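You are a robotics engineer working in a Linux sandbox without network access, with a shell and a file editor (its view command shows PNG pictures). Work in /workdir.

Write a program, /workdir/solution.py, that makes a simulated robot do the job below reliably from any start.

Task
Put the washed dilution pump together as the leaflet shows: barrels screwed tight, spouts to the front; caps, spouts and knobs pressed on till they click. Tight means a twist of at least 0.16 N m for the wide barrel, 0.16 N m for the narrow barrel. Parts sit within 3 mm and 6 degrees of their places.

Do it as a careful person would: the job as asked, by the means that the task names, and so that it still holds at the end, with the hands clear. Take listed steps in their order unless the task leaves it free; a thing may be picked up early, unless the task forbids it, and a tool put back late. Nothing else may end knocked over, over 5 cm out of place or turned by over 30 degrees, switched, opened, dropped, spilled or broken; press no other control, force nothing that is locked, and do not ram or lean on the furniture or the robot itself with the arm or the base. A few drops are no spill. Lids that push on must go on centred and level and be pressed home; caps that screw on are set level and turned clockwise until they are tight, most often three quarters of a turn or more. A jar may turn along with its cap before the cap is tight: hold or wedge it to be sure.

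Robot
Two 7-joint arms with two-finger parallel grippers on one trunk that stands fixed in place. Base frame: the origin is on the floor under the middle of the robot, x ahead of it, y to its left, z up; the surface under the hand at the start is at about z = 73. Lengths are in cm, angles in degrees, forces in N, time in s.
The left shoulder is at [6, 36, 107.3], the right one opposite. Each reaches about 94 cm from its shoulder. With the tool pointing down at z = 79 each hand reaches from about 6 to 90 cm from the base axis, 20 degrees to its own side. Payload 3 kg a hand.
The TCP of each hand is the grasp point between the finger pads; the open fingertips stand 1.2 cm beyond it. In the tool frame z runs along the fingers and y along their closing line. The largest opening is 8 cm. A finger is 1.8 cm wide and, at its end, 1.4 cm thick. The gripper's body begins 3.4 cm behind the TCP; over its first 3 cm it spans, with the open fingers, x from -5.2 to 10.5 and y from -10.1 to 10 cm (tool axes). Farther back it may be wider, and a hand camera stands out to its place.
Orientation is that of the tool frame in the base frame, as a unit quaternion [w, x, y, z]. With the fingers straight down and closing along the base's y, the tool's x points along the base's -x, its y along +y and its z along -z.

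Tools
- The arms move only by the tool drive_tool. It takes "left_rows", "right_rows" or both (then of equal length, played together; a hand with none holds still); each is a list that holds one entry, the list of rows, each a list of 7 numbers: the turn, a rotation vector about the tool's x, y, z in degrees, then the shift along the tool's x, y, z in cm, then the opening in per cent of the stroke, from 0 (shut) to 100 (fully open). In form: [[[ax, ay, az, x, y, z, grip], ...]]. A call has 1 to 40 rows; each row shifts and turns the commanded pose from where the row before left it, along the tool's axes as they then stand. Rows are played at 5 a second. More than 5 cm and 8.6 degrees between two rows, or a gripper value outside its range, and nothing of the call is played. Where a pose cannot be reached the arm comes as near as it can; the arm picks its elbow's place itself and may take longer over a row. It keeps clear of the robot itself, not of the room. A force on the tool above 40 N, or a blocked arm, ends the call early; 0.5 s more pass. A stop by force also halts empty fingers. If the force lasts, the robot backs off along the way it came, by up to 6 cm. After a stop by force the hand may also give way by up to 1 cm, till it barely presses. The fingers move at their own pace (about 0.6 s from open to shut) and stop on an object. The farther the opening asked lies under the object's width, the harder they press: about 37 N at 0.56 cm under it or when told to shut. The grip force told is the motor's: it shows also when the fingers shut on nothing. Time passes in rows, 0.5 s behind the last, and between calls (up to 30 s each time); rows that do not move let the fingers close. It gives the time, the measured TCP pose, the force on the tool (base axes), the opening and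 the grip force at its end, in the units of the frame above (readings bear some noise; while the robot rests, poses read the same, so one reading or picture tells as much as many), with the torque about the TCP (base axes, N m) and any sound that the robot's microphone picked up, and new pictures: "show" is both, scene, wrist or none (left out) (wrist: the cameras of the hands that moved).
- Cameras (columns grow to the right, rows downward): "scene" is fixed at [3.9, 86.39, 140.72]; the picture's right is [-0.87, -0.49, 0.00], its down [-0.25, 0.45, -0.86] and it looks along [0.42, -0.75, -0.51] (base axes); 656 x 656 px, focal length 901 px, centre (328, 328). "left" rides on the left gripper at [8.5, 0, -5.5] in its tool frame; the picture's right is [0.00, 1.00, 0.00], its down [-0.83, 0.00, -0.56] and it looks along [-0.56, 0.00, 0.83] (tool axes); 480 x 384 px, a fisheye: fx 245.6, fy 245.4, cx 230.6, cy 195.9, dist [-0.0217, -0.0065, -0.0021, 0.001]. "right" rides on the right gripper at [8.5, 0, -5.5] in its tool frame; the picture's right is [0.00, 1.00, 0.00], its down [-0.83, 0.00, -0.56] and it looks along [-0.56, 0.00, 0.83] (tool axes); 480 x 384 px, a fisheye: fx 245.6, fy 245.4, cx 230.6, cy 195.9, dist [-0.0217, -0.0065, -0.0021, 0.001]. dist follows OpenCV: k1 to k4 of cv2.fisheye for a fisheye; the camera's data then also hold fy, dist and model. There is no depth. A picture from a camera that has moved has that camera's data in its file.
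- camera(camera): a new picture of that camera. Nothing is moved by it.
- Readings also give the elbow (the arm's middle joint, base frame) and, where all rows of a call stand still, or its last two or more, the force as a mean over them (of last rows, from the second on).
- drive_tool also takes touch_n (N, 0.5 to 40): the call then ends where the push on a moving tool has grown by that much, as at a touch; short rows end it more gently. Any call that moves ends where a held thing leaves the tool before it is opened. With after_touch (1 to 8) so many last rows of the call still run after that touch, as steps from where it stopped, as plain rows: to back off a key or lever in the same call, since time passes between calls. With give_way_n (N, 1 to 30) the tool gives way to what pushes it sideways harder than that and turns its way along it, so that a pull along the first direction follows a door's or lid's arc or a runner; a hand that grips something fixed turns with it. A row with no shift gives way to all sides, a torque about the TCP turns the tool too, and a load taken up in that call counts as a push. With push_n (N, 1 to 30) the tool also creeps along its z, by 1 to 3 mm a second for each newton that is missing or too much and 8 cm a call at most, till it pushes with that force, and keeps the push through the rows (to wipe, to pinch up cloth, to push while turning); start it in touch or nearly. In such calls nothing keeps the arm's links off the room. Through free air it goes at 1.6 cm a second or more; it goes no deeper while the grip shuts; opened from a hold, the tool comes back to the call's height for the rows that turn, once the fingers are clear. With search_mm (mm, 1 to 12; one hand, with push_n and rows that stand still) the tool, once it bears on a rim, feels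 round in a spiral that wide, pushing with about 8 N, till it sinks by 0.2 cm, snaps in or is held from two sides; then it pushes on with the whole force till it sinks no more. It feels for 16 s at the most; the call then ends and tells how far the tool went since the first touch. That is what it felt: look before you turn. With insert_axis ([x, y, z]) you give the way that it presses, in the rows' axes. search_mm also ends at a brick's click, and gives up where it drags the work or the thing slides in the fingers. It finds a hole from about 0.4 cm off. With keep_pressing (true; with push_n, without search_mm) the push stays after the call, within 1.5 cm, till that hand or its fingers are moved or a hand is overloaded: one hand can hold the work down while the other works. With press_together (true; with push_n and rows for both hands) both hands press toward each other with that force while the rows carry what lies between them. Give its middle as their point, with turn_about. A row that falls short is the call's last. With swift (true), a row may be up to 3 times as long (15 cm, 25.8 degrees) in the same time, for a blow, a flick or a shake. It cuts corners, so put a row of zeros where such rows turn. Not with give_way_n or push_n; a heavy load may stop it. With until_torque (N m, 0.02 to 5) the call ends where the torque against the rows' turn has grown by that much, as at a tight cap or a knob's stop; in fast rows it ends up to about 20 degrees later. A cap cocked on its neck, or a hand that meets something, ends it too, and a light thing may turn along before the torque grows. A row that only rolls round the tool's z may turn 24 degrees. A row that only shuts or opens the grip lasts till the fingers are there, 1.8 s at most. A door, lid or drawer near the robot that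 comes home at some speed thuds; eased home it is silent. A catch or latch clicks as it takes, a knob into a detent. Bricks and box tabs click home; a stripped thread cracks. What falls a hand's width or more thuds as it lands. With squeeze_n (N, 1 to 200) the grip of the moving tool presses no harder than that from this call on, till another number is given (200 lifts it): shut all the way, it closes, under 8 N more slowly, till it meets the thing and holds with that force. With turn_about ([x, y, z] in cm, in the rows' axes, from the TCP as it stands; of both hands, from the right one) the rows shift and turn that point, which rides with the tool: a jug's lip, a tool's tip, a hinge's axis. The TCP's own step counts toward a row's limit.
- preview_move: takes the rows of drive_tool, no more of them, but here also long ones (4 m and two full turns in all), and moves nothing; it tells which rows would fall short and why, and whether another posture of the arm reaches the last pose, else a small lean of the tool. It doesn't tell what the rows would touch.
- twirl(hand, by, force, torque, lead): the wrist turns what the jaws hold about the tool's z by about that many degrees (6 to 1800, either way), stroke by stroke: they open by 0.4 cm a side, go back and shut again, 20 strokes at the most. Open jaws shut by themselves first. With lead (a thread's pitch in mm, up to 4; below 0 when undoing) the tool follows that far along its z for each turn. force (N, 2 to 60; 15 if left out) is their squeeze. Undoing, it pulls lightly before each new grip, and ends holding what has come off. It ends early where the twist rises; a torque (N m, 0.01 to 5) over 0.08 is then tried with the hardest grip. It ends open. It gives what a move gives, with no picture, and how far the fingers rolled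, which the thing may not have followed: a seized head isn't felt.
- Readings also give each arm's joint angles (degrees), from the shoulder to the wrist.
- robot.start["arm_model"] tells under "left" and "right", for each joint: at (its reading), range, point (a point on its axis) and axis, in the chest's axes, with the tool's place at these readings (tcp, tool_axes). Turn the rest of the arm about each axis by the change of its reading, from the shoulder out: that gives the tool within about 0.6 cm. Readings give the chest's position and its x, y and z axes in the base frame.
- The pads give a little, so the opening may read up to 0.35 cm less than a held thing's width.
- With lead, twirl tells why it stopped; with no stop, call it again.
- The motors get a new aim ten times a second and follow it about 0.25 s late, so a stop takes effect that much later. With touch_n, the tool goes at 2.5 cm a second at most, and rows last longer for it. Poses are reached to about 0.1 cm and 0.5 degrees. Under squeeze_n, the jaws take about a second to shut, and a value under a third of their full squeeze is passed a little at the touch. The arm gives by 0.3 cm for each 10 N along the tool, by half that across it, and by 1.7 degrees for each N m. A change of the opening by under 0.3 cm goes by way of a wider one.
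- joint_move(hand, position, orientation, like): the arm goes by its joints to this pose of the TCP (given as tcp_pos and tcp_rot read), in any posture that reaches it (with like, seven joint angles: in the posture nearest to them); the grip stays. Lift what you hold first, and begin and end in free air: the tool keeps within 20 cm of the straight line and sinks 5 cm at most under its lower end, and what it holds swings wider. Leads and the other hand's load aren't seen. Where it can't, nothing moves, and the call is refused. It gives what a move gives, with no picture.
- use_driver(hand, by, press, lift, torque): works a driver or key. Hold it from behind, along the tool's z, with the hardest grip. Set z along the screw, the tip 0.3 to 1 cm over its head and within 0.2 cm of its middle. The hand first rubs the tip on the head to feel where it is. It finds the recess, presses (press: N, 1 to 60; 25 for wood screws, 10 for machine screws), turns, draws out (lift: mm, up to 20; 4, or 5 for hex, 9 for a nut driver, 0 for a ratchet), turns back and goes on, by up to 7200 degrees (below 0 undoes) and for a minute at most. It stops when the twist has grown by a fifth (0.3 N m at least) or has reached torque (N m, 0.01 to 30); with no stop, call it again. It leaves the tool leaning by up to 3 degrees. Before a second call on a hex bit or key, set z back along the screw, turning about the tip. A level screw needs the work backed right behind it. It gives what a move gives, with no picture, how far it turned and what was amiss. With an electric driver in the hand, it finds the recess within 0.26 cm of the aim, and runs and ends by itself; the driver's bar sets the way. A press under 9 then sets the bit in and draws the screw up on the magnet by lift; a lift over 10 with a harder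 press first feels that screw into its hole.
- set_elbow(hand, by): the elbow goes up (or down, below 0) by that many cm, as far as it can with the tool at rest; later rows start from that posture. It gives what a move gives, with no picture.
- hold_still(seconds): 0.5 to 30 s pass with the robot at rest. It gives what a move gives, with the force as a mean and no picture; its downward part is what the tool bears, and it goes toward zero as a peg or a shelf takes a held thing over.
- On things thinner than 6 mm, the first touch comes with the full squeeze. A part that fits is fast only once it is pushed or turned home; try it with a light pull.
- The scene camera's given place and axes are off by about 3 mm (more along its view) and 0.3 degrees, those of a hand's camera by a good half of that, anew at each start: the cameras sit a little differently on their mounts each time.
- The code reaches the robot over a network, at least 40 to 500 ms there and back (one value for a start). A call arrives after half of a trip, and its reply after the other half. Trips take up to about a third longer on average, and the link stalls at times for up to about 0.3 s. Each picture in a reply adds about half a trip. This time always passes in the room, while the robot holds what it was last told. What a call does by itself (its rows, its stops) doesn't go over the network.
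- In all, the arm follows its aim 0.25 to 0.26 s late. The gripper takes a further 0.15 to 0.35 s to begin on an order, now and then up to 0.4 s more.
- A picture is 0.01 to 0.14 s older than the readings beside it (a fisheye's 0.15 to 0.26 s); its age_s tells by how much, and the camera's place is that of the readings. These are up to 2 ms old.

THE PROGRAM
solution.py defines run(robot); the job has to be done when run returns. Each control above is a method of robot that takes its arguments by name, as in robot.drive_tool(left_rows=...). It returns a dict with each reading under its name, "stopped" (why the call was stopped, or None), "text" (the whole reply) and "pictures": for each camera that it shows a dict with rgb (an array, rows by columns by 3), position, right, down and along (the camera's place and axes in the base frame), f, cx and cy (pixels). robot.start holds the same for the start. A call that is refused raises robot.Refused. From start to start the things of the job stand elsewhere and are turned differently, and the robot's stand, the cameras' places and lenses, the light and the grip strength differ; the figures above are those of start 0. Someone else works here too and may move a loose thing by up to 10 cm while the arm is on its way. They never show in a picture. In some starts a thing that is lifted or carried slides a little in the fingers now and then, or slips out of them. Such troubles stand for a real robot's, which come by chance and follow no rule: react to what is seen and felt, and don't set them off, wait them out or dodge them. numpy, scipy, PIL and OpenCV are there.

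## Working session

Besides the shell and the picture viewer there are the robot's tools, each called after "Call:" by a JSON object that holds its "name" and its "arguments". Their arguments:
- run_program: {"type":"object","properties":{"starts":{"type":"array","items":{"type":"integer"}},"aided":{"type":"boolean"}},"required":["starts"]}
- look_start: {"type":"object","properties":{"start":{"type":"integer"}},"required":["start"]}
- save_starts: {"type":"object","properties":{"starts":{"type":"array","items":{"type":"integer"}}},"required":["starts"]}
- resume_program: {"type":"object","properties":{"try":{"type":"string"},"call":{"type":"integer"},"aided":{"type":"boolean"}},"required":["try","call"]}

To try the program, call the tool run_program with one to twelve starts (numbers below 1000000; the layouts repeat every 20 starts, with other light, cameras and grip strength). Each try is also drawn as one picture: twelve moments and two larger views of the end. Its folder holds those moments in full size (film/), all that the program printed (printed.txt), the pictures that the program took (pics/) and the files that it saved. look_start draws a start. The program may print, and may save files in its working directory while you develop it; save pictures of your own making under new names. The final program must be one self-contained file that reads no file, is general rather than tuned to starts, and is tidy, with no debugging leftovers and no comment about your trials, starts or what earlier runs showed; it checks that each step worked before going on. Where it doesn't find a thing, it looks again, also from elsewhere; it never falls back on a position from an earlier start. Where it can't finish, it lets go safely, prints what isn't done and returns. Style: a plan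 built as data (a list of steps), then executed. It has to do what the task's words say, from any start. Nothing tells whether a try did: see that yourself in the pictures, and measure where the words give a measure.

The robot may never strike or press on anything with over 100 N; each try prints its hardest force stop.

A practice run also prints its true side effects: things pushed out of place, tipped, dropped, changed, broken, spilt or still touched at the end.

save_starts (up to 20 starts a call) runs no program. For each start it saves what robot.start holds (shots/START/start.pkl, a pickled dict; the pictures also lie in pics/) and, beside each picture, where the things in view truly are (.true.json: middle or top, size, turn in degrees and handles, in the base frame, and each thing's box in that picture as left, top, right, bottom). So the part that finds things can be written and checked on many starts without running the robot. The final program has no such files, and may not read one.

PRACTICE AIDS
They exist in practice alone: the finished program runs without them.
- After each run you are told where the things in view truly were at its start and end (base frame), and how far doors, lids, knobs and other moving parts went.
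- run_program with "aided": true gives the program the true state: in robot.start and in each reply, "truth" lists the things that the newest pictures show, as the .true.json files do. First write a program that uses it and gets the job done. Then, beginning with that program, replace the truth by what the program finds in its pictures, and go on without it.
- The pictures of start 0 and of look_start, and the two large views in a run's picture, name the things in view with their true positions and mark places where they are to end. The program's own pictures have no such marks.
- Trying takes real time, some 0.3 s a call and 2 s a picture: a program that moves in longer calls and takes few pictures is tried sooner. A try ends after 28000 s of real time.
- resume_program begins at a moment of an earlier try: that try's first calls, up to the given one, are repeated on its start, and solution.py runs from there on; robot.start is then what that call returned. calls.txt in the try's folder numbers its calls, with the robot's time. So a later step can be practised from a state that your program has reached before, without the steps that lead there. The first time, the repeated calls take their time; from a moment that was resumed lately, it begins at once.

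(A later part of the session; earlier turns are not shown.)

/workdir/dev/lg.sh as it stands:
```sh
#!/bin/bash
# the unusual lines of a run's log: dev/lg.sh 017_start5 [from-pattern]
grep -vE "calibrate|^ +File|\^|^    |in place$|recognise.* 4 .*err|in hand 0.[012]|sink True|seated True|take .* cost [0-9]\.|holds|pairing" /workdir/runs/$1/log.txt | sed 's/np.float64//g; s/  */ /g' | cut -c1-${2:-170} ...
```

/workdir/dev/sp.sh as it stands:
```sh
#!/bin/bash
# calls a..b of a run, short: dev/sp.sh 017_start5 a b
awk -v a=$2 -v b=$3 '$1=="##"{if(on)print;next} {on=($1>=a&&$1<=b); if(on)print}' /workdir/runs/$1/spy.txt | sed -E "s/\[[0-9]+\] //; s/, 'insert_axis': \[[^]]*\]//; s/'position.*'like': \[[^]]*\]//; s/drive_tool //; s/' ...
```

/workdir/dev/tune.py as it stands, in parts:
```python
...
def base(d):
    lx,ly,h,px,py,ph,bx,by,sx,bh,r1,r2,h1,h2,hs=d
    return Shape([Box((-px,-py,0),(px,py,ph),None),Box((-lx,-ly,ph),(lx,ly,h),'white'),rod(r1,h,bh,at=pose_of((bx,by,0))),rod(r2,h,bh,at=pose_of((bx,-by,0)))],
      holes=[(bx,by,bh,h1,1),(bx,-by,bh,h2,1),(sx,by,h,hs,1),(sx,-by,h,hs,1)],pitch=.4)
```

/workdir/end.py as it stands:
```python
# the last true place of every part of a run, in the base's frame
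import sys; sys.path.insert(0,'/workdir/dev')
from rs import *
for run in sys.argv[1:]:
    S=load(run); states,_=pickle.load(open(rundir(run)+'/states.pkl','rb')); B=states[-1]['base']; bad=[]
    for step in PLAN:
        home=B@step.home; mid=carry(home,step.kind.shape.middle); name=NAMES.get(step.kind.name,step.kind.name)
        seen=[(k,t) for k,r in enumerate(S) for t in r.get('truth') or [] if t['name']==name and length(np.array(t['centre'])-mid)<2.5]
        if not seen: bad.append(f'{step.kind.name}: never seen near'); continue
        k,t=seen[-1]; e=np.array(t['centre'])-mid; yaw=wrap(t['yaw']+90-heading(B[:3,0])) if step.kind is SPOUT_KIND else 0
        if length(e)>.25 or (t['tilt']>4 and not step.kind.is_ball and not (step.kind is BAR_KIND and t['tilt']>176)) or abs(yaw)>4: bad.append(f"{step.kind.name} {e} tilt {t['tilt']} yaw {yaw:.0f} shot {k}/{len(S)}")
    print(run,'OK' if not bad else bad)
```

View /workdir/v/a.png

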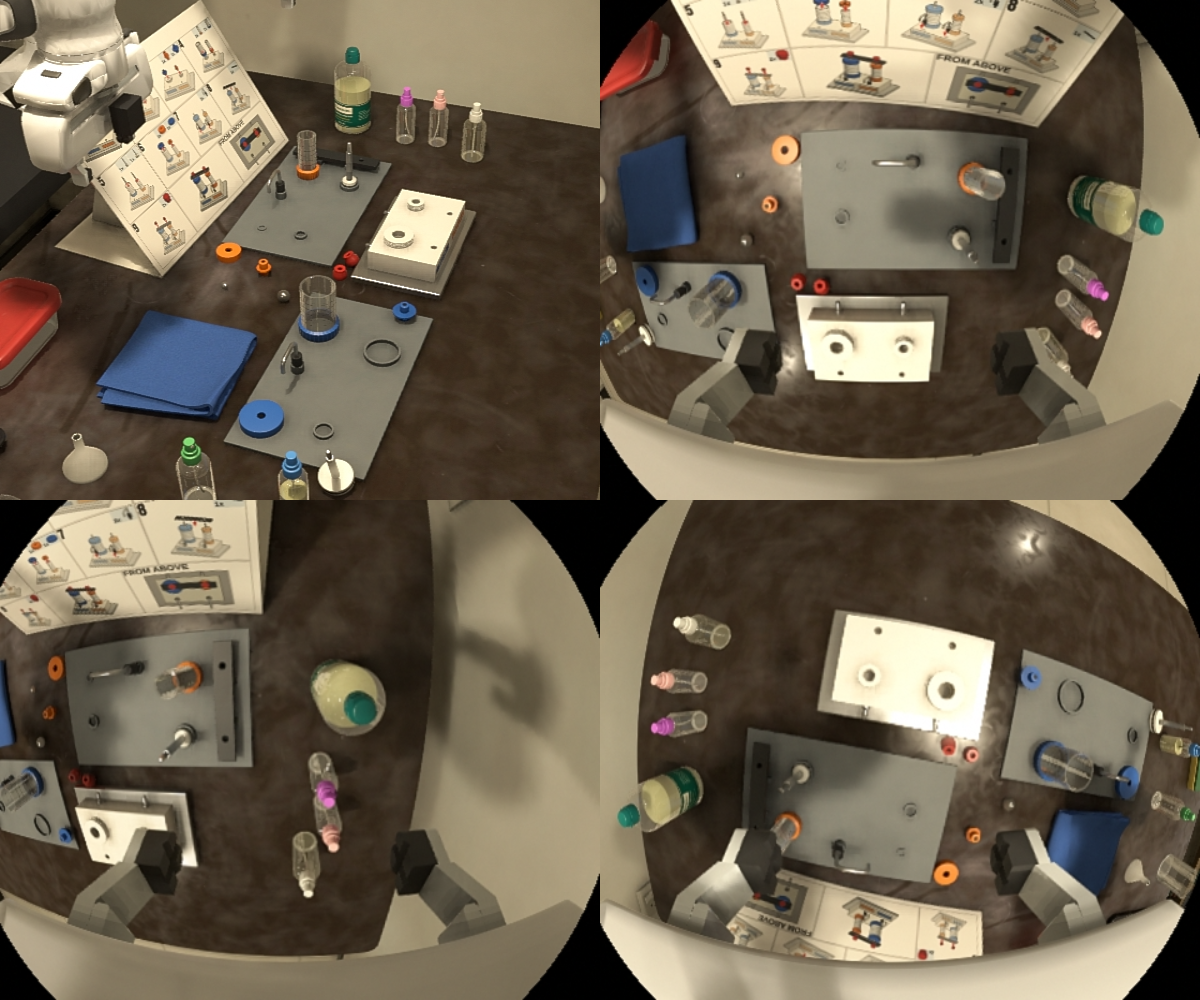

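Call:
{"name": "run_program", "arguments": {"starts": [226,231,232,233,235,236,237,238], "aided": true}}

```text
start 226: the program ran to its end; ended at 1286 s after 381 calls; force stops 0; side effects: none; picture: runs/023_start226/film.png
truly, at the start (base frame, cm): large valve ball middle [55.0, 18.9, 74.7], turned -160.0 degrees; blue valve cage middle [46.2, 22.1, 75.1], turned 160.0 degrees; wide plunger middle [59.7, 27.2, 78.5], turned 139.0 degrees; small valve ball middle [78.6, 6.5, 73.6], turned 50.0 degrees; orange valve cage middle [74.4, -23.3, 75.1], turned -15.0 degrees; narrow plunger middle [68.5, -27.6, 78.5], turned 178.0 degrees; handle bar middle [72.9, -33.7, 75.2], turned 178.0 degrees; wide barrel middle [59.7, 1.4, 78.0], turned -168.0 degrees; blue barrel cap middle [45.8, -0.1, 74.2], turned -68.0 degrees; spout middle [59.3, 16.8, 77.2], turned -178.0 degrees; red knob middle [67.2, 1.5, 73.9], turned -28.0 degrees; narrow barrel middle [77.0, -27.8, 78.0], turned 178.0 degrees; orange barrel cap middle [80.1, 0.3, 73.6], turned 46.0 degrees; spout middle [78.3, -19.2, 77.2], turned 178.0 degrees; red knob middle [73.0, -1.0, 73.9], turned -138.0 degrees; white spray button middle [51.2, -45.5, 83.9], slid to -0.0 (shut 0.0, open 0.5)
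truly, at the end (base frame, cm): blue valve cage middle [54.6, -12.5, 79.3], turned 91.0 degrees; wide plunger middle [54.6, -12.5, 85.4], turned -10.0 degrees; orange valve cage middle [54.6, -21.5, 79.3], turned 164.0 degrees; narrow plunger middle [54.6, -21.5, 85.4], turned -58.0 degrees; handle bar middle [54.6, -17.0, 88.6], turned 90.0 degrees; wide barrel middle [54.6, -12.5, 82.3], turned 115.0 degrees; blue barrel cap middle [54.6, -12.5, 86.4], turned -157.0 degrees; spout middle [47.3, -12.5, 80.1], turned -89.0 degrees; red knob middle [54.6, -21.5, 90.0], turned -78.0 degrees; narrow barrel middle [54.6, -21.5, 82.3], turned -146.0 degrees; orange barrel cap middle [54.6, -21.5, 86.4], turned 138.0 degrees; spout middle [47.2, -21.5, 80.1], turned -91.0 degrees; red knob middle [54.6, -12.5, 90.0], turned 142.0 degrees; white spray button middle [51.2, -45.5, 83.9], slid to -0.0 (shut 0.0, open 0.5); white spray head middle [51.2, -45.5, 80.7], turned 70.0 degrees; blue spray button middle [52.0, 35.0, 83.7], slid to -0.0 (shut 0.0, open 0.5)
truly, parts that move: white spray button slides from 0 (shut) to 5 (open) mm: -0 at the start, -0 to -0 on the way, -0 at the end; blue spray button slides from 0 (shut) to 5 (open) mm: -0 at the start, -0 to -0 on the way, -0 at the end; flip lid of the solution bottle turns from 0 (shut) to 150 (open) degrees: -0 at the start, -0 to -0 on the way, -0 at the end; green spray button slides from 0 (shut) to 5 (open) mm: -0 at the start, -0 to -0 on the way, -0 at the end; purple spray button slides from 0 (shut) to 5 (open) mm: -0 at the start, -0 to -0 on the way, -0 at the end

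start 231: the program ran to its end; ended at 442 s after 160 calls; force stops 0; side effects: none; picture: runs/023_start231/film.png
truly, at the start (base frame, cm): large valve ball middle [50.2, 9.8, 74.7], turned -13.0 degrees; blue valve cage middle [56.3, 34.4, 75.1], turned 140.0 degrees; wide plunger middle [73.3, 16.5, 77.7], turned -132.0 degrees; small valve ball middle [82.5, -2.0, 73.6], turned -145.0 degrees; orange valve cage middle [63.1, 3.3, 74.3], turned 170.0 degrees; narrow plunger middle [68.0, -18.8, 78.5], turned 180.0 degrees; handle bar middle [72.5, -24.8, 75.2], turned 180.0 degrees; wide barrel middle [62.5, 12.9, 78.0], turned -43.0 degrees; blue barrel cap middle [38.8, 30.5, 73.6], turned 10.0 degrees; spout middle [61.0, 25.0, 77.2], turned 178.0 degrees; red knob middle [38.0, 0.8, 73.9], turned 66.0 degrees; narrow barrel middle [76.5, -18.8, 78.0], turned 180.0 degrees; orange barrel cap middle [71.9, 0.7, 74.4], turned 106.0 degrees; spout middle [77.5, -10.2, 77.2], turned 180.0 degrees; red knob middle [81.4, 5.4, 73.9], turned 36.0 degrees; flip lid of the solution bottle middle [74.4, -38.9, 89.3], turned to -0.0 degrees (shut 0.0, open 150.0)
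truly, at the end (base frame, cm): blue valve cage middle [56.3, 34.4, 75.1], turned 140.0 degrees; wide plunger middle [73.3, 16.5, 77.7], turned -132.0 degrees; small valve ball middle [86.2, 0.3, 73.6], turned -10.0 degrees; orange valve cage middle [63.1, 3.3, 74.3], turned 170.0 degrees; narrow plunger middle [66.8, -20.6, 78.5], turned 179.0 degrees; handle bar middle [71.2, -26.8, 75.2], turned 179.0 degrees; wide barrel middle [62.5, 12.9, 78.0], turned -43.0 degrees; blue barrel cap middle [38.8, 30.5, 73.6], turned 10.0 degrees; spout middle [61.0, 25.0, 77.2], turned 178.0 degrees; red knob middle [38.0, 0.8, 73.9], turned 66.0 degrees; narrow barrel middle [75.5, -20.9, 78.0], turned 177.0 degrees; orange barrel cap middle [71.3, -1.0, 74.4], turned 106.0 degrees; spout middle [76.4, -12.2, 77.2], turned -179.0 degrees; red knob middle [81.4, 5.4, 73.9], turned 36.0 degrees; blue spray button middle [52.0, 45.0, 83.7], slid to -0.0 (shut 0.0, open 0.5); white spray button middle [51.2, -35.5, 83.9], slid to -0.0 (shut 0.0, open 0.5)
truly, parts that move: flip lid of the solution bottle turns from 0 (shut) to 150 (open) degrees: -0 at the start, -0 to -0 on the way, -0 at the end; blue spray button slides from 0 (shut) to 5 (open) mm: -0 at the start, -0 to -0 on the way, -0 at the end; white spray button slides from 0 (shut) to 5 (open) mm: -0 at the start, -0 to -0 on the way, -0 at the end; green spray button slides from 0 (shut) to 5 (open) mm: -0 at the start, -0 to -0 on the way, -0 at the end

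start 232: the program ran to its end; ended at 1256 s after 382 calls; force stops 0; side effects: none; picture: runs/023_start232/film.png
truly, at the start (base frame, cm): large valve ball middle [37.6, 23.3, 73.9], turned 150.0 degrees; blue valve cage middle [52.0, 27.0, 75.1], turned -117.0 degrees; wide plunger middle [33.8, 39.4, 77.7], turned -139.0 degrees; small valve ball middle [71.8, -18.6, 74.4], turned -131.0 degrees; orange valve cage middle [55.9, -28.3, 74.3], turned 33.0 degrees; narrow plunger middle [67.1, -17.5, 78.5], turned 177.0 degrees; handle bar middle [71.2, -23.8, 75.2], turned 177.0 degrees; wide barrel middle [63.6, 10.5, 78.0], turned 173.0 degrees; blue barrel cap middle [76.6, 16.8, 73.6], turned 179.0 degrees; spout middle [60.7, 25.2, 77.2], turned -177.0 degrees; red knob middle [31.2, 13.9, 73.9], turned 35.0 degrees; narrow barrel middle [76.8, -16.4, 78.0], turned 121.0 degrees; orange barrel cap middle [75.6, 2.3, 74.4], turned 101.0 degrees; spout middle [77.1, -9.5, 77.2], turned 177.0 degrees; red knob middle [76.4, -30.8, 73.9], turned 65.0 degrees; white spray button middle [51.2, -35.5, 83.9], slid to -0.0 (shut 0.0, open 0.5)
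truly, at the end (base frame, cm): blue valve cage middle [54.6, -2.5, 79.3], turned -152.0 degrees; wide plunger middle [54.6, -2.6, 85.4], turned 130.0 degrees; orange valve cage middle [54.6, -11.5, 79.3], turned 159.0 degrees; narrow plunger middle [54.6, -11.5, 85.4], turned -123.0 degrees; handle bar middle [54.6, -7.1, 88.6], turned 90.0 degrees; wide barrel middle [54.6, -2.5, 82.3], turned 76.0 degrees; blue barrel cap middle [54.6, -2.5, 86.4], turned -121.0 degrees; spout middle [47.3, -2.5, 80.1], turned -89.0 degrees; red knob middle [54.6, -11.6, 90.0], turned -83.0 degrees; narrow barrel middle [54.6, -11.5, 82.3], turned 91.0 degrees; orange barrel cap middle [54.6, -11.5, 86.4], turned -67.0 degrees; spout middle [47.2, -11.5, 80.1], turned -90.0 degrees; red knob middle [54.6, -2.6, 90.0], turned -109.0 degrees; blue spray button middle [52.0, 45.0, 83.7], slid to -0.0 (shut 0.0, open 0.5); white spray button middle [51.2, -35.5, 83.9], slid to -0.0 (shut 0.0, open 0.5); blue spray head middle [52.0, 45.0, 80.5], turned 0.0 degrees
truly, parts that move: white spray button slides from 0 (shut) to 5 (open) mm: -0 at the start, -0 to -0 on the way, -0 at the end; blue spray button slides from 0 (shut) to 5 (open) mm: -0 at the start, -0 to -0 on the way, -0 at the end; flip lid of the solution bottle turns from 0 (shut) to 150 (open) degrees: -0 at the start, -0 to -0 on the way, -0 at the end; green spray button slides from 0 (shut) to 5 (open) mm: -0 at the start, -0 to -0 on the way, -0 at the end; dip tube of the white head turns from -32 (shut) to 32 (open) degrees: -0.1 at the start, -0.1 to -0.1 on the way, -0.1 at the end; purple spray button slides from 0 (shut) to 5 (open) mm: -0 at the start, -0 to -0 on the way, -0 at the end

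start 233: the program ran to its end; ended at 1042 s after 337 calls; force stops 0; side effects: none; picture: runs/023_start233/film.png
truly, at the start (base frame, cm): large valve ball middle [44.6, 32.1, 73.9], turned 150.0 degrees; blue valve cage middle [63.7, 32.0, 75.1], turned -45.0 degrees; wide plunger middle [54.8, 4.7, 78.5], turned 20.0 degrees; orange valve cage middle [85.7, 1.0, 74.3], turned 70.0 degrees; narrow plunger middle [72.8, -24.7, 78.5], turned -177.0 degrees; handle bar middle [77.6, -30.5, 75.2], turned -177.0 degrees; wide barrel middle [63.3, 9.8, 78.0], turned 57.0 degrees; blue barrel cap middle [81.4, 9.4, 73.6], turned 113.0 degrees; spout middle [65.0, 21.3, 77.2], turned 180.0 degrees; red knob middle [56.8, 20.5, 74.7], turned -81.0 degrees; narrow barrel middle [81.3, -24.3, 78.0], turned -177.0 degrees; orange barrel cap middle [76.9, -16.5, 74.4], turned 178.0 degrees; spout middle [81.9, -15.7, 77.2], turned -177.0 degrees; red knob middle [70.3, -5.9, 74.7], turned -171.0 degrees; white spray button middle [56.2, -40.5, 83.9], slid to -0.0 (shut 0.0, open 0.5); white spray head middle [56.2, -40.5, 80.7], turned 70.0 degrees
truly, at the end (base frame, cm): blue valve cage middle [59.6, -7.5, 79.3], turned -49.0 degrees; wide plunger middle [59.6, -7.5, 85.4], turned 131.0 degrees; orange valve cage middle [59.6, -16.6, 79.3], turned 107.0 degrees; narrow plunger middle [59.6, -16.6, 85.4], turned -26.0 degrees; handle bar middle [59.6, -12.1, 88.6], turned -90.0 degrees; wide barrel middle [59.6, -7.5, 82.3], turned -97.0 degrees; blue barrel cap middle [59.6, -7.5, 86.4], turned -110.0 degrees; spout middle [52.3, -7.6, 80.1], turned -88.0 degrees; red knob middle [59.6, -16.5, 90.0], turned -45.0 degrees; narrow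 barrel middle [59.6, -16.5, 82.3], turned -8.0 degrees; orange barrel cap middle [59.6, -16.5, 86.4], turned -90.0 degrees; spout middle [52.3, -16.5, 80.1], turned -90.0 degrees; red knob middle [59.6, -7.6, 90.0], turned 87.0 degrees; white spray button middle [56.2, -40.5, 83.9], slid to -0.0 (shut 0.0, open 0.5); blue spray button middle [57.0, 40.0, 83.7], slid to -0.0 (shut 0.0, open 0.5); white spray head middle [56.2, -40.5, 80.7], turned 70.0 degrees
truly, parts that move: white spray button slides from 0 (shut) to 5 (open) mm: -0 at the start, -0 to -0 on the way, -0 at the end; blue spray button slides from 0 (shut) to 5 (open) mm: -0 at the start, -0 to -0 on the way, -0 at the end; pink spray button slides from 0 (shut) to 5 (open) mm: -0 at the start, -0 to -0 on the way, -0 at the end; green spray button slides from 0 (shut) to 5 (open) mm: -0 at the start, -0 to -0 on the way, -0 at the end; flip lid of the solution bottle turns from 0 (shut) to 150 (open) degrees: -0 at the start, -0 to -0 on the way, -0 at the end; dip tube of the green head turns from -32 (shut) to 32 (open) degrees: -0.1 at the start, -0.1 to -0.1 on the way, -0.1 at the end; purple spray button slides from 0 (shut) to 5 (open) mm: -0 at the start, -0 to -0 on the way, -0 at the end; dip tube of the purple head turns from -32 (shut) to 32 (open) degrees: -0.1 at the start, -0.1 to -0.1 on the way, -0.1 at the end

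start 235: the program ran to its end; ended at 1220 s after 372 calls; force stops 0; side effects: none; picture: runs/023_start235/film.png
truly, at the start (base frame, cm): large valve ball middle [41.3, 31.3, 73.9], turned 58.0 degrees; blue valve cage middle [49.4, 16.5, 74.4], turned 47.0 degrees; wide plunger middle [32.9, 22.3, 77.7], turned -65.0 degrees; small valve ball middle [74.2, 11.9, 73.6], turned 42.0 degrees; orange valve cage middle [78.3, -10.6, 75.1], turned 79.0 degrees; narrow plunger middle [72.6, -22.7, 78.5], turned -179.0 degrees; handle bar middle [77.2, -28.6, 75.2], turned -179.0 degrees; wide barrel middle [62.9, 7.9, 78.0], turned -24.0 degrees; blue barrel cap middle [40.7, 7.0, 73.6], turned 94.0 degrees; spout middle [65.0, 21.3, 77.2], turned -180.0 degrees; red knob middle [54.2, 30.2, 74.7], turned -4.0 degrees; narrow barrel middle [80.2, -20.6, 78.0], turned 115.0 degrees; orange barrel cap middle [79.8, 11.1, 73.6], turned -97.0 degrees; spout middle [81.9, -13.9, 77.2], turned -179.0 degrees; red knob middle [69.4, -16.3, 74.7], turned 112.0 degrees; blue spray button middle [57.0, 40.0, 83.7], slid to -0.0 (shut 0.0, open 0.5)
truly, at the end (base frame, cm): blue valve cage middle [59.6, -7.6, 79.3], turned 73.0 degrees; wide plunger middle [59.6, -7.5, 85.4], turned -154.0 degrees; orange valve cage middle [59.6, -16.6, 79.3], turned -65.0 degrees; narrow plunger middle [59.6, -16.5, 85.4], turned 154.0 degrees; handle bar middle [59.6, -12.0, 88.6], turned 90.0 degrees; wide barrel middle [59.6, -7.6, 82.3], turned -112.0 degrees; blue barrel cap middle [59.6, -7.6, 86.4], turned 37.0 degrees; spout middle [52.2, -7.5, 80.1], turned -90.0 degrees; red knob middle [59.6, -7.5, 90.0], turned -28.0 degrees; narrow barrel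 middle [59.6, -16.6, 82.3], turned 144.0 degrees; orange barrel cap middle [59.6, -16.6, 86.4], turned 14.0 degrees; spout middle [52.2, -16.5, 80.1], turned -91.0 degrees; red knob middle [59.6, -16.5, 90.0], turned 44.0 degrees; white spray button middle [56.3, -40.5, 83.9], slid to -0.0 (shut 0.0, open 0.5); blue spray button middle [57.0, 40.0, 83.7], slid to -0.0 (shut 0.0, open 0.5); white spray head middle [56.3, -40.5, 80.7], turned 70.0 degrees
truly, parts that move: blue spray button slides from 0 (shut) to 5 (open) mm: -0 at the start, -0 to -0 on the way, -0 at the end; white spray button slides from 0 (shut) to 5 (open) mm: -0 at the start, -0 to -0 on the way, -0 at the end; green spray button slides from 0 (shut) to 5 (open) mm: -0 at the start, -0 to -0 on the way, -0 at the end; flip lid of the solution bottle turns from 0 (shut) to 150 (open) degrees: -0 at the start, -0 to -0 on the way, -0 at the end; purple spray button slides from 0 (shut) to 5 (open) mm: -0 at the start, -0 to -0 on the way, -0 at the end

start 236: the program ran to its end; ended at 1254 s after 383 calls; force stops 0; side effects: none; picture: runs/023_start236/film.png
truly, at the start (base frame, cm): large valve ball middle [50.9, 33.3, 73.9], turned 103.0 degrees; blue valve cage middle [40.8, 33.4, 74.3], turned -93.0 degrees; wide plunger middle [63.8, 28.1, 78.5], turned -52.0 degrees; small valve ball middle [80.3, 9.1, 73.6], turned 165.0 degrees; orange valve cage middle [83.3, -10.3, 75.1], turned -23.0 degrees; narrow plunger middle [78.0, -18.8, 78.5], turned -180.0 degrees; handle bar middle [82.5, -24.8, 75.2], turned -180.0 degrees; wide barrel middle [69.0, 17.7, 78.0], turned 180.0 degrees; blue barrel cap middle [63.0, 11.0, 74.4], turned -92.0 degrees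; spout middle [70.0, 26.3, 77.2], turned -180.0 degrees; red knob middle [79.5, 15.0, 73.9], turned -69.0 degrees; narrow barrel middle [84.5, -19.7, 78.0], turned 44.0 degrees; orange barrel cap middle [76.8, 3.4, 74.1], turned -23.0 degrees; spout middle [87.5, -10.2, 77.2], turned -180.0 degrees; red knob middle [89.7, -19.6, 74.7], turned 17.0 degrees; blue spray button middle [62.0, 45.0, 83.7], slid to -0.0 (shut 0.0, open 0.5)
truly, at the end (base frame, cm): blue valve cage middle [64.6, -2.5, 79.3], turned 85.0 degrees; wide plunger middle [64.6, -2.5, 85.4], turned -54.0 degrees; orange valve cage middle [64.6, -11.5, 79.3], turned -152.0 degrees; narrow plunger middle [64.6, -11.5, 85.4], turned -155.0 degrees; handle bar middle [64.6, -7.0, 88.6], turned 90.0 degrees; wide barrel middle [64.6, -2.5, 82.3], turned -166.0 degrees; blue barrel cap middle [64.6, -2.5, 86.4], turned 128.0 degrees; spout middle [57.3, -11.6, 80.1], turned -88.0 degrees; red knob middle [64.6, -2.5, 90.0], turned -124.0 degrees; narrow barrel middle [64.6, -11.5, 82.3], turned 65.0 degrees; orange barrel cap middle [64.6, -11.5, 86.4], turned -162.0 degrees; spout middle [57.3, -2.5, 80.1], turned -89.0 degrees; red knob middle [64.6, -11.5, 90.0], turned 66.0 degrees; blue spray button middle [62.0, 45.0, 83.7], slid to -0.0 (shut 0.0, open 0.5); white spray button middle [61.3, -35.5, 83.9], slid to -0.0 (shut 0.0, open 0.5); blue spray head middle [62.0, 45.0, 80.5], turned 0.0 degrees
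truly, parts that move: blue spray button slides from 0 (shut) to 5 (open) mm: -0 at the start, -0 to -0 on the way, -0 at the end; white spray button slides from 0 (shut) to 5 (open) mm: -0 at the start, -0 to -0 on the way, -0 at the end; green spray button slides from 0 (shut) to 5 (open) mm: -0 at the start, -0 to -0 on the way, -0 at the end; flip lid of the solution bottle turns from 0 (shut) to 150 (open) degrees: -0 at the start, -0 to -0 on the way, -0 at the end; purple spray button slides from 0 (shut) to 5 (open) mm: -0 at the start, -0 to -0 on the way, -0 at the end

start 237: the program ran to its end; ended at 1256 s after 363 calls; force stops 0; side effects: none; picture: runs/023_start237/film.png
truly, at the start (base frame, cm): large valve ball middle [57.4, 7.5, 73.9], turned 6.0 degrees; blue valve cage middle [43.3, 28.4, 74.3], turned -134.0 degrees; wide plunger middle [58.0, 13.8, 78.5], turned 145.0 degrees; small valve ball middle [70.7, -25.9, 73.6], turned -112.0 degrees; orange valve cage middle [90.5, 10.0, 74.3], turned 99.0 degrees; narrow plunger middle [79.1, -19.4, 78.5], turned 178.0 degrees; handle bar middle [83.4, -25.6, 75.2], turned 178.0 degrees; wide barrel middle [70.0, 14.5, 78.0], turned -32.0 degrees; blue barrel cap middle [45.2, 21.9, 73.6], turned 89.0 degrees; spout middle [70.0, 26.3, 77.2], turned 180.0 degrees; red knob middle [70.0, 41.4, 73.9], turned -49.0 degrees; narrow barrel middle [87.6, -19.7, 78.0], turned 178.0 degrees; orange barrel cap middle [75.5, 0.3, 74.3], turned -44.0 degrees; spout middle [88.8, -11.1, 77.2], turned 178.0 degrees; red knob middle [82.8, 5.9, 73.9], turned -97.0 degrees; white spray button middle [61.3, -35.5, 83.9], slid to -0.0 (shut 0.0, open 0.5)
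truly, at the end (base frame, cm): handle bar middle [64.7, -7.0, 88.6], turned -90.0 degrees; wide barrel middle [64.6, -2.5, 82.3], turned 56.0 degrees; blue barrel cap middle [64.6, -2.5, 86.4], turned 68.0 degrees; spout middle [57.3, -2.5, 80.1], turned -89.0 degrees; red knob middle [64.6, -2.5, 90.0], turned -74.0 degrees; narrow barrel middle [64.6, -11.5, 82.3], turned 138.0 degrees; orange barrel cap middle [64.6, -11.5, 86.4], turned 143.0 degrees; spout middle [57.3, -11.5, 80.1], turned -91.0 degrees; red knob middle [64.7, -11.5, 90.0], turned -123.0 degrees; blue spray button middle [62.0, 45.0, 83.7], slid to -0.0 (shut 0.0, open 0.5); white spray button middle [61.3, -35.5, 83.9], slid to -0.0 (shut 0.0, open 0.5); blue spray head middle [62.0, 45.0, 80.5], turned 0.0 degrees; white spray head middle [61.3, -35.5, 80.7], turned 70.0 degrees; pink spray button middle [68.2, -38.1, 83.7], slid to -0.0 (shut 0.0, open 0.5); blue-topped spray bottle middle [62.0, 45.0, 77.6], turned 0.0 degrees; pink spray head middle [68.2, -38.1, 80.5], turned -140.0 degrees
truly, parts that move: white spray button slides from 0 (shut) to 5 (open) mm: -0 at the start, -0 to -0 on the way, -0 at the end; blue spray button slides from 0 (shut) to 5 (open) mm: -0 at the start, -0 to -0 on the way, -0 at the end; green spray button slides from 0 (shut) to 5 (open) mm: -0 at the start, -0 to -0 on the way, -0 at the end; flip lid of the solution bottle turns from 0 (shut) to 150 (open) degrees: -0 at the start, -0 to -0 on the way, -0 at the end; purple spray button slides from 0 (shut) to 5 (open) mm: -0 at the start, -0 to -0 on the way, -0 at the end; dip tube of the purple head turns from -32 (shut) to 32 (open) degrees: -0.1 at the start, -0.1 to -0.1 on the way, -0.1 at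 the end; dip tube of the green head turns from -32 (shut) to 32 (open) degrees: -0.1 at the start, -0.1 to -0.1 on the way, -0.1 at the end; pink spray button slides from 0 (shut) to 5 (open) mm: -0 at the start, -0 to -0 on the way, -0 at the end

start 238: the program ran to its end; ended at 1242 s after 333 calls; force stops 0; side effects: none; picture: runs/023_start238/film.png
truly, at the start (base frame, cm): large valve ball middle [67.5, -5.9, 73.9], turned -137.0 degrees; blue valve cage middle [85.1, -4.7, 75.1], turned 95.0 degrees; wide plunger middle [86.0, -35.7, 78.0], turned 23.0 degrees; small valve ball middle [58.4, -6.3, 73.6], turned -105.0 degrees; orange valve cage middle [62.5, -1.4, 74.3], turned -177.0 degrees; narrow plunger middle [67.0, 23.8, 78.5], turned 0.0 degrees; handle bar middle [62.5, 29.8, 75.2], turned 0.0 degrees; wide barrel middle [74.8, -10.8, 78.0], turned 43.0 degrees; blue barrel cap middle [74.2, -29.1, 74.4], turned 103.0 degrees; spout middle [75.0, -21.3, 77.2], turned 0.0 degrees; red knob middle [73.4, 1.6, 73.9], turned 36.0 degrees; narrow barrel middle [59.2, 25.0, 78.0], turned 102.0 degrees; orange barrel cap middle [55.7, 1.0, 73.6], turned 180.0 degrees; spout middle [57.5, 15.2, 77.2], turned 0.0 degrees; red knob middle [73.9, 5.0, 74.2], turned 136.0 degrees; flip lid of the solution bottle middle [60.6, 43.8, 89.3], turned to -0.0 degrees (shut 0.0, open 150.0)
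truly, at the end (base frame, cm): blue valve cage middle [80.2, 7.4, 79.3], turned 98.0 degrees; wide plunger middle [80.2, 7.5, 85.4], turned 113.0 degrees; orange valve cage middle [80.3, 16.4, 79.3], turned -4.0 degrees; narrow plunger middle [80.4, 16.5, 85.4], turned 116.0 degrees; handle bar middle [62.5, 29.8, 75.2], turned 0.0 degrees; wide barrel middle [80.2, 7.5, 82.3], turned 78.0 degrees; blue barrel cap middle [80.2, 7.5, 86.4], turned -2.0 degrees; spout middle [58.2, -7.4, 73.5], turned 137.0 degrees; red knob middle [73.4, 1.6, 73.9], turned 36.0 degrees; narrow barrel middle [80.3, 16.5, 82.3], turned -34.0 degrees; orange barrel cap middle [80.3, 16.5, 86.4], turned -33.0 degrees; spout middle [47.7, -14.9, 73.5], turned 45.0 degrees; red knob middle [73.8, 5.0, 73.9], turned 140.0 degrees; flip lid of the solution bottle middle [60.6, 43.8, 89.3], turned to -0.0 degrees (shut 0.0, open 150.0); teal cap middle [60.6, 43.9, 88.3], turned -20.0 degrees; lid middle [37.0, -28.0, 78.9], turned 90.0 degrees
truly, parts that move: flip lid of the solution bottle turns from 0 (shut) to 150 (open) degrees: -0 at the start, -0 to -0 on the way, -0 at the end; green spray button slides from 0 (shut) to 5 (open) mm: -0 at the start, -0 to -0 on the way, -0 at the end; blue spray button slides from 0 (shut) to 5 (open) mm: -0 at the start, -0 to -0 on the way, -0 at the end; dip tube of the green head turns from -32 (shut) to 32 (open) degrees: -0.1 at the start, -0.1 to -0.1 on the way, -0.1 at the end
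```

```bash
cd /workdir; cat > dev/lg2.sh <<'E'
#!/bin/bash
# only the troubles of a run
/workdir/dev/lg.sh $1 ${2:-190} | grep -vE "recognise .* 13 [0-9.]+s .*err \[ ?-?0\.[012]?[0-9]* +-?0\.[012]?[0-9]* +-?0\.[012]?[0-9]* *\]|survey [0-9]+s base.*, |crossing|base 0.3.*True|choose .*direct|take .* cost 1[0-9]"
E
chmod +x dev/lg2.sh; for s in 226 231 232 233 235 236 237 238; do echo "== $s"; dev/lg2.sh 023_start$s; done; OMP_NUM_THREADS=1 python3 end.py 023_start2{26,32,33,35,36,37}
```

```text
== 226
[7 t24] survey 40s base [ 52.84 -16.98 73.01] 0.0 10175 large ball 55,19; small ball 79,6; blue cage 46,22; orange cage 74,-23; wide barrel 60,1; narrow barrel 77,-28; wide plunger 60,27; na
[192 t756] the blue cap has been moved
[203 t784] the blue cap slipped from the fingers
[207 t792] recognise blue cap 18 1.8s [(62, 'right'), (63, 'right')] ('at [41.05 -3.4 73.64] err [-0.05 0. 0.04] tilt 2/0', 0.81)
[209 t800] recognise blue cap 18 2.4s [(62, 'right'), (63, 'right'), (64, 'right')] ('at [41.05 -3.39 73.67] err [-0.05 0.01 0.07] tilt 2/0', 0.8)
[237 t871] the orange cap slipped from the fingers
[241 t879] recognise orange cap 18 4.9s [(71, 'right'), (72, 'right')] ('at [82.46 -2.75 73.75] err [-0.04 -0.05 0.15] tilt 176/180', 0.63)
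[243 t891] recognise orange cap 18 2.4s [(71, 'right'), (72, 'right'), (73, 'right')] ('at [82.46 -2.65 73.67] err [-0.04 0.05 0.07] tilt 178/180', 0.59)
[243 t891] choose 6s relay
[249 t919] the fingers did not get the orange cap
[253 t928] choose 3s relay
[271 t984] PASSED to right pitch 45 opening 3.65
[332 t1164] base 0.23->0.23 False [0. 0. 0.] [(95, 'right')]
[338 t1181] base 0.28->0.28 True [0. 0. 0.] [(96, 'right'), (97, 'right'), (98, 'right')]
[345 t1206] seated False [(100, 'right')] 0.28 at [ 54.55 -16.98 88.58] err [-0.05 0.02 -0.02] tilt 0/0
[380 t1286] the pump is put together
[381 t1286] cpu 158 MB 403
== 231
[7 t25] survey 31s base [52.97 -6.99 73. ] 0.0 7336 large ball 50,10; small ball 83,-2; blue cage 56,34; orange cage 63,3; wide barrel 63,13; narrow barrel 76,-19; wide plunger 73,16; narrow
[52 t182] the fingers did not get the small ball
[57 t190] recognise small ball 13 1.2s [(22, 'right'), (23, 'right')] ('at [69.68 -4.24 75.25] err [-16.52 -4.54 1.65] tilt 0/47', 0.46)
[59 t201] the small ball has been moved
[63 t208] recognise small ball 13 0.5s [(25, 'right'), (26, 'right')] ('at [71.1 -1.25 74.94] err [-15.1 -1.55 1.34] tilt 0/47', 0.71)
[68 t221] the fingers did not get the small ball
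[72 t229] recognise small ball 13 0.5s [(28, 'right'), (29, 'right')] ('at [71.13 -1.15 74.82] err [-15.07 -1.45 1.22] tilt 0/47', 0.69)
[77 t241] the fingers did not get the small ball
[81 t249] recognise small ball 13 0.5s [(31, 'right'), (32, 'right')] ('at [71.17 -1.13 74.81] err [-15.03 -1.43 1.21] tilt 0/47', 0.66)
[86 t261] the fingers did not get the small ball
[90 t269] recognise small ball 13 0.6s [(34, 'right'), (35, 'right')] ('at [71.1 -1.09 74.44] err [-15.1 -1.39 0.84] tilt 0/47', 0.39)
[92 t274] recognise small ball 13 1.7s [(34, 'right'), (35, 'right'), (36, 'right')] NO
[94 t280] recognise small ball 13 0.5s [(35, 'right'), (36, 'right'), (37, 'right')] ('at [69.62 -5.14 74.44] err [-16.58 -5.44 0.84] tilt 0/47', 0.41)
[99 t297] the fingers did not get the small ball
[103 t304] recognise small ball 13 1.3s [(39, 'right'), (40, 'right')] ('at [71.21 -1.22 74.9 ] err [-14.99 -1.52 1.3 ] tilt 0/47', 0.63)
[108 t318] the fingers did not get the small ball
[112 t326] recognise small ball 13 0.5s [(42, 'right'), (43, 'right')] ('at [71.17 -1.15 74.84] err [-15.03 -1.45 1.24] tilt 0/47', 0.69)
[117 t338] the fingers did not get the small ball
[121 t346] recognise small ball 13 0.6s [(45, 'right'), (46, 'right')] ('at [69.58 -5.15 74.44] err [-16.62 -5.45 0.84] tilt 0/47', 0.66)
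[126 t362] the fingers did not get the small ball
[130 t369] recognise small ball 13 0.5s [(48, 'right'), (49, 'right')] ('at [69.58 -5.2 74.44] err [-16.62 -5.5 0.84] tilt 0/47', 0.6)
[138 t386] the fingers did not get the small ball
[142 t393] recognise small ball 13 0.5s [(51, 'right'), (52, 'right')] ('at [69.62 -5.17 74.44] err [-16.58 -5.47 0.84] tilt 0/47', 0.67)
[149 t413] the fingers did not get the small ball
[153 t422] recognise small ball 13 0.6s [(54, 'right'), (55, 'right')] ('at [71.25 -1.06 74.86] err [-14.95 -1.36 1.26] tilt 0/47', 0.59)
[158 t438] the fingers did not get the small ball
[159 t441] not done: small ball, blue cage, orange cage, wide barrel, narrow barrel, wide plunger, narrow plunger, blue cap, orange cap, spout, spout, handle bar, knob, knob
[160 t441] cpu 66 MB 330
== 232
[7 t22] survey 32s base [52.85 -6.96 73.01] 0.0 8089 large ball 38,23; small ball 72,-19; blue cage 52,27; orange cage 56,-28; wide barrel 63,11; narrow barrel 77,-16; wide plunger 34,39; na
[138 t435] the narrow barrel slipped from the fingers
[142 t442] recognise narrow barrel 18 6.2s [(44, 'right'), (45, 'right')] NO
[144 t452] recognise narrow barrel 18 9.0s [(44, 'right'), (45, 'right'), (46, 'right')] NO
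[146 t464] recognise narrow barrel 18 8.1s [(45, 'right'), (46, 'right'), (47, 'right')] ('at [ 60.13 -13.18 77.64] err [-0.07 0.02 0.14] tilt 36/36', 0.44)
[148 t480] recognise narrow barrel 18 7.7s [(46, 'right'), (47, 'right'), (48, 'right')] ('at [ 60.14 -13.14 77.66] err [-0.06 0.06 0.16] tilt 36/36', 0.4)
[201 t680] SLID [(61, 'right')] [-0.31 0.01 -0.1 ] [ 0. -4.2 -0. ] 0.46 at [ 54.62 -11.12 94.39] err [0.02 0.28 0.09] tilt 5/1
[210 t742] sink False [ 0.28 -1.06 5.03] tilt 4 
[229 t789] the fingers did not get the blue cap
[260 t859] the orange cap slipped from the fingers
[264 t866] recognise orange cap 18 1.8s [(76, 'left'), (77, 'left')] ('at [75.21 3.8 74.23] err [0.01 0.1 0.03] tilt 18/18', 0.71)
[266 t874] recognise orange cap 18 2.4s [(76, 'left'), (77, 'left'), (78, 'left')] ('at [75.2 3.8 74.24] err [0. 0.1 0.04] tilt 17/18', 0.71)
[359 t1206] base 0.28->0.28 True [0. 0. 0.] [(102, 'right')]
[363 t1214] base 0.28->0.28 True [0. 0. 0.] [(103, 'right')]
[381 t1256] the pump is put together
[382 t1256] cpu 226 MB 395
== 233
[7 t22] survey 31s base [ 57.89 -12.04 73. ] -0.1 8753 large ball 45,32; small ball 68,0; blue cage 64,32; orange cage 86,1; wide barrel 63,10; narrow barrel 81,-24; wide plunger 55,5; narro
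[203 t719] choose 4s stand
[216 t756] left it
[336 t1042] the pump is put together
[337 t1042] cpu 115 MB 382
== 235
[7 t24] survey 31s base [ 57.91 -12.08 72.98] -0.0 8819 large ball 41,31; small ball 74,12; blue cage 50,16; orange cage 78,-11; wide barrel 63,8; narrow barrel 80,-21; wide plunger 33,22; n
[96 t270] the fingers did not get the orange cage
[100 t278] choose 9s stand
[112 t316] left it
[116 t324] recognise orange cage 13 2.8s [(37, 'right'), (38, 'right')] NO
[118 t331] recognise orange cage 13 3.6s [(37, 'right'), (38, 'right'), (39, 'right')] NO
[120 t338] choose 4s stand
[130 t374] left it
[134 t382] recognise orange cage 13 2.9s [(43, 'right'), (44, 'right')] NO
[136 t389] recognise orange cage 13 3.8s [(43, 'right'), (44, 'right'), (45, 'right')] NO
[228 t841] seated False [(69, 'right')] 0.02 at [ 59.57 -16.58 85.41] err [-0.03 0.02 0.01] tilt 0/0
[371 t1219] the pump is put together
[372 t1219] cpu 158 MB 394
== 236
[7 t23] survey 31s base [62.88 -7.01 73.02] 0.1 5760 large ball 51,33; small ball 81,9; blue cage 41,33; orange cage 83,-10; wide barrel 69,18; narrow barrel 84,-20; wide plunger 64,28; narr
[130 t428] the narrow barrel slipped from the fingers
[134 t435] recognise narrow barrel 18 4.9s [(43, 'right'), (44, 'right')] ('at [76.79 -8.83 75.61] err [-0.01 -0.03 0.11] tilt 93/93', 0.54)
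[136 t443] recognise narrow barrel 18 6.3s [(43, 'right'), (44, 'right'), (45, 'right')] ('at [76.83 -8.83 75.55] err [ 0.03 -0.03 0.05] tilt 94/93', 0.53)
[136 t443] choose 6s relay
[142 t468] the fingers did not get the narrow barrel
[147 t475] choose 2s relay
[165 t529] PASSED to left pitch 15 opening 2.87
[205 t730] seated False [(59, 'left')] 0.03 at [64.63 -2.49 85.44] err [0.03 0.01 0.04] tilt 0/0
[276 t918] recognise spout 13 15.2s [(77, 'left'), (78, 'right')] NO
[280 t961] choose 4s halt
[280 t961] take right cost 25.0 tilt 21 yaw -108 pitch 20 w 0.5 [87.52 -9.81 80.21]
[293 t1019] left it
[382 t1254] the pump is put together
[383 t1254] cpu 224 MB 419
== 237
[7 t24] survey 31s base [62.88 -6.94 72.99] 0.1 5409 large ball 57,8; small ball 71,-26; blue cage 43,29; orange cage 90,10; wide barrel 70,15; narrow barrel 87,-20; wide plunger 58,14; narr
[40 t145] SLID [(16, 'left')] [-0.17 -0. 0.98] [ 0. -0.2 0. ] 0.54 at [64.5 -2.34 82.54] err [-1. 0.56 -0.96] tilt 0/157
[97 t294] choose 4s none
[112 t337] left it
[274 t952] recognise spout 13 14.7s [(78, 'left'), (79, 'right')] NO
[278 t997] choose 3s halt
[290 t1052] left it
[362 t1255] the pump is put together
[363 t1255] cpu 191 MB 427
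== 238
[7 t23] survey 32s base [82.08 11.98 73.02] 180.0 7723 large ball 68,-6; small ball 58,-6; blue cage 85,-5; orange cage 63,-1; wide barrel 75,-11; narrow barrel 59,25; wide plunger 86,-35; n
[127 t444] base 0.54->0.65 True [-0.13 -0.07 0. ] [(41, 'left')]
[243 t878] choose 10s stand
[254 t915] left it
[258 t921] choose 1s stand
[268 t955] left it
[272 t962] choose 9s stand
[278 t992] the fingers did not get the spout
[285 t1023] choose 10s stand
[296 t1060] left it
[300 t1068] choose 7s none
[300 t1068] there is no room to take the spout
[307 t1118] choose 7s none
[307 t1118] there is no room to take the spout
[311 t1143] choose 5s none
[311 t1143] there is no room to take the spout
[315 t1165] choose 5s none
[315 t1165] there is no room to take the spout
[319 t1179] choose 6s none
[319 t1179] there is no room to take the spout
[323 t1195] choose 6s none
[323 t1195] there is no room to take the spout
[327 t1215] choose 6s none
[327 t1215] there is no room to take the spout
[331 t1230] choose 5s none
[331 t1230] there is no room to take the spout
[332 t1242] not done: spout, spout, handle bar, knob, knob
[333 t1242] cpu 281 MB 407
023_start226 OK
023_start232 OK
023_start233 OK
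023_start235 OK
023_start236 OK
023_start237 ['large ball: never seen near']
```

```bash
cd /workdir; dev/sp.sh 023_start237 36 58 200; echo; dev/sp.sh 023_start231 43 57 200
```

```text
36 t134.1 {n: 7} l [54.86,7.76,77.42] F[0.2,0.3,-0.6] T[0.02,0.0,0.04] o1.66 g39.3 
37 t135.6 {n: 2} l [54.88,7.94,82.02] F[1.4,0.2,0.2] T[-0.01,0.0,0.01] o1.66 g38.4 
38 t143.2 joint_move {} l [64.88,-2.63,85.54] F[0.3,0.0,-0.7] T[0.03,0.0,-0.02] o1.66 g39.0 
39 t144.4 {n: 2} l [65.03,-2.64,84.01] F[-0.4,-0.5,-1.3] T[0.0,-0.03,0.01] o1.66 g39.0 
40 t145.4 {n: 1,show: wrist} l [65.03,-2.65,84.01] F[0.5,0.5,-1.0] T[0.0,0.03,0.0] o1.66 g38.9 
## SLID [(16,left)] [-0.17 -0. 0.98] [ 0. -0.2 0. ] 0.54 at [64.5 -2.34 82.54] err [-1. 0.56 -0.96] tilt 0/157
41 t151.8 joint_move {} l [63.99,-2.44,84.38] F[0.8,0.5,0.1] T[0.0,-0.01,0.01] o1.66 g39.0 
42 t152.8 {n: 1,show: wrist} l [64.0,-2.43,84.37] F[0.0,0.5,0.8] T[-0.02,0.01,0.0] o1.66 g38.9 
## in hand 0.0 [(17,left)] [0. 0. 0.] [0. 0. 0.] 0.29 at [64.61 -2.43 82.9 ] err [ 1.21 -0.03 -1. ] tilt 0/158
43 t155.4 {n: 7,touch_n: 4.0} l [63.91,-2.49,82.02] F[0.1,0.1,0.0] T[0.02,-0.01,0.03] o1.66 g38.9 
44 t157.2 {n: 5,touch_n: 3} l [63.88,-2.42,81.49] F[0.6,-0.3,-0.5] T[-0.01,-0.02,-0.03] o1.66 g39.1 
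## sink True [-0.06 0.01 0.08] tilt 0 
45 t158.8 {n: 2} l [63.89,-2.42,81.5] F[0.4,-0.4,0.0] T[0.04,-0.03,0.0] o3.15 g0.0 
46 t162.0 {n: 12,show: wrist} l [63.89,-2.4,88.47] F[0.6,0.0,1.2] T[0.01,0.0,-0.01] o3.15 g0.0 
47 t164.2 joint_move {} l [66.49,0.95,87.73] F[-0.7,0.0,0.5] T[-0.03,0.01,-0.01] o3.15 g0.1 
48 t165.2 {n: 1,show: wrist} l [66.51,0.97,87.69] F[-0.1,-0.5,0.0] T[0.02,-0.01,0.01] o3.15 g0.0 
## seated True [(19,left)] 0.67 at [64.55 -2.43 76.94] err [ 1.35 0.57 -3.16] tilt 0/131
## large ball: in place
49 t169.1 joint_move {} l [38.99,45.02,114.0] F[-1.5,0.3,0.3] T[0.02,0.01,-0.02] o3.15 g0.0 
50 t172.1 joint_move {} r [67.85,-24.31,85.44] F[1.2,0.2,1.2] T[-0.03,-0.03,0.0] o8.0 g0.0 
51 t173.1 {n: 1,show: wrist} r [67.82,-24.37,85.46] F[-0.9,0.4,-1.2] T[0.01,-0.02,-0.02] o8.0 g0.1 
52 t176.1 {n: 6} r [67.87,-24.33,95.52] F[0.2,-0.5,0.6] T[0.0,0.01,0.03] o8.0 g0.0 
53 t179.1 joint_move {} r [71.2,-25.18,96.97] F[0.5,-0.4,0.3] T[0.03,0.01,-0.01] o8.0 g0.0 
54 t181.8 {n: 9} r [71.15,-25.18,84.05] F[-0.3,-0.5,-0.7] T[0.0,0.0,0.0] o8.0 g0.0 
55 t182.9 {n: 1,show: wrist} r [71.15,-25.18,84.07] F[0.9,0.9,0.4] T[-0.03,0.01,-0.01] o8.0 g0.1 
## recognise small ball 13 0.5s [(20,right),(21,right)] (at [ 70.65 -25.88 73.64] err [-0.05 0.02 0.04] tilt 0/0,0.85)
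## take right cost 3.8 tilt 0 yaw -114 pitch 0 w 1.2 [ 70.65 -25.88 74.31]
56 t187.8 {n: 11} r [71.1,-25.14,103.85] F[0.2,0.3,-0.3] T[-0.02,0.01,0.0] o2.5 g0.0 
57 t192.4 joint_move {} r [70.7,-25.91,86.04] F[-0.2,0.8,-0.3] T[-0.01,0.0,0.01] o2.5 g0.0 
58 t194.2 {n: 5} r [70.66,-25.83,79.62] F[0.0,0.3,0.8] T[0.02,-0.05,-0.03] o2.5 g0.0 

43 t150.9 {n: 1,show: wrist} l [79.44,3.13,84.39] F[-0.9,-0.7,-0.1] T[-0.01,-0.01,-0.01] o3.14 g0.1 
44 t155.7 joint_move {} l [81.7,-1.81,84.13] F[0.7,-0.5,0.6] T[0.01,0.02,0.01] o3.14 g0.1 
45 t156.9 {n: 1,show: wrist} l [81.7,-1.8,84.13] F[-0.1,-0.8,-0.6] T[0.04,0.0,-0.03] o3.14 g0.1 
## recognise small ball 13 0.5s [(19,left),(20,left)] (at [82.57 -2. 73.64] err [ 0.07 -0. 0.04] tilt 0/0,1.01)
## pairing 0.0s inf False
## pairing 0.0s inf False
## pairing 0.2s 13.8 True
## take right cost 12.0 tilt 15 yaw 4 pitch 15 w 1.2 [80.87 0.08 74.5 ]
46 t165.9 joint_move {} l [38.98,44.99,114.05] F[-0.1,0.0,1.0] T[0.02,0.02,0.03] o3.14 g0.1 
47 t170.1 joint_move {} r [80.42,-0.17,78.32] F[0.0,0.0,0.4] T[0.01,0.01,0.01] o8.01 g0.1 
48 t171.5 {n: 2,show: wrist} r [80.42,-0.2,78.29] F[0.4,-0.8,-1.0] T[0.02,0.05,-0.02] o8.01 g0.1 
49 t175.0 {n: 12,touch_n: 4} r [80.83,0.07,74.56] F[-0.2,0.2,-0.3] T[0.02,0.02,-0.01] o8.01 g0.1 
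50 t176.9 {n: 1} r [81.03,0.25,75.21] F[0.1,2.5,9.5] T[0.02,0.03,-0.03] o0.0 g28.7 
51 t179.3 {n: 1} r [81.01,0.22,75.19] F[0.7,-0.3,-0.2] T[-0.02,-0.02,-0.01] o7.84 g0.1 
52 t181.5 {n: 6} r [80.37,-0.19,77.41] F[0.2,0.3,0.4] T[-0.03,0.01,0.02] o7.84 g0.0 
## the fingers did not get the small ball
53 t183.6 joint_move {} r [77.23,-5.14,84.31] F[0.1,0.0,0.0] T[0.01,-0.02,-0.03] o7.84 g0.2 
54 t184.7 {n: 1,show: wrist} r [77.23,-5.11,84.3] F[0.1,-0.4,1.1] T[0.0,-0.01,0.01] o7.84 g0.0 
55 t187.9 joint_move {} r [78.46,0.33,84.45] F[0.2,0.0,-0.1] T[-0.01,0.02,0.0] o7.84 g0.1 
56 t189.2 {n: 2} r [78.51,0.25,83.0] F[0.7,-0.2,0.7] T[0.02,-0.02,-0.01] o7.84 g0.2 
57 t190.2 {n: 1,show: wrist} r [78.52,0.25,83.03] F[0.3,0.1,-0.8] T[0.01,0.04,0.01] o7.84 g0.0 
## recognise small ball 13 1.2s [(22,right),(23,right)] (at [69.68 -4.24 75.25] err [-16.52 -4.54 1.65] tilt 0/47,0.46)
## take right cost 0.2 tilt 0 yaw 168 pitch 0 w 1.2 [69.68 -4.24 75.82]
```

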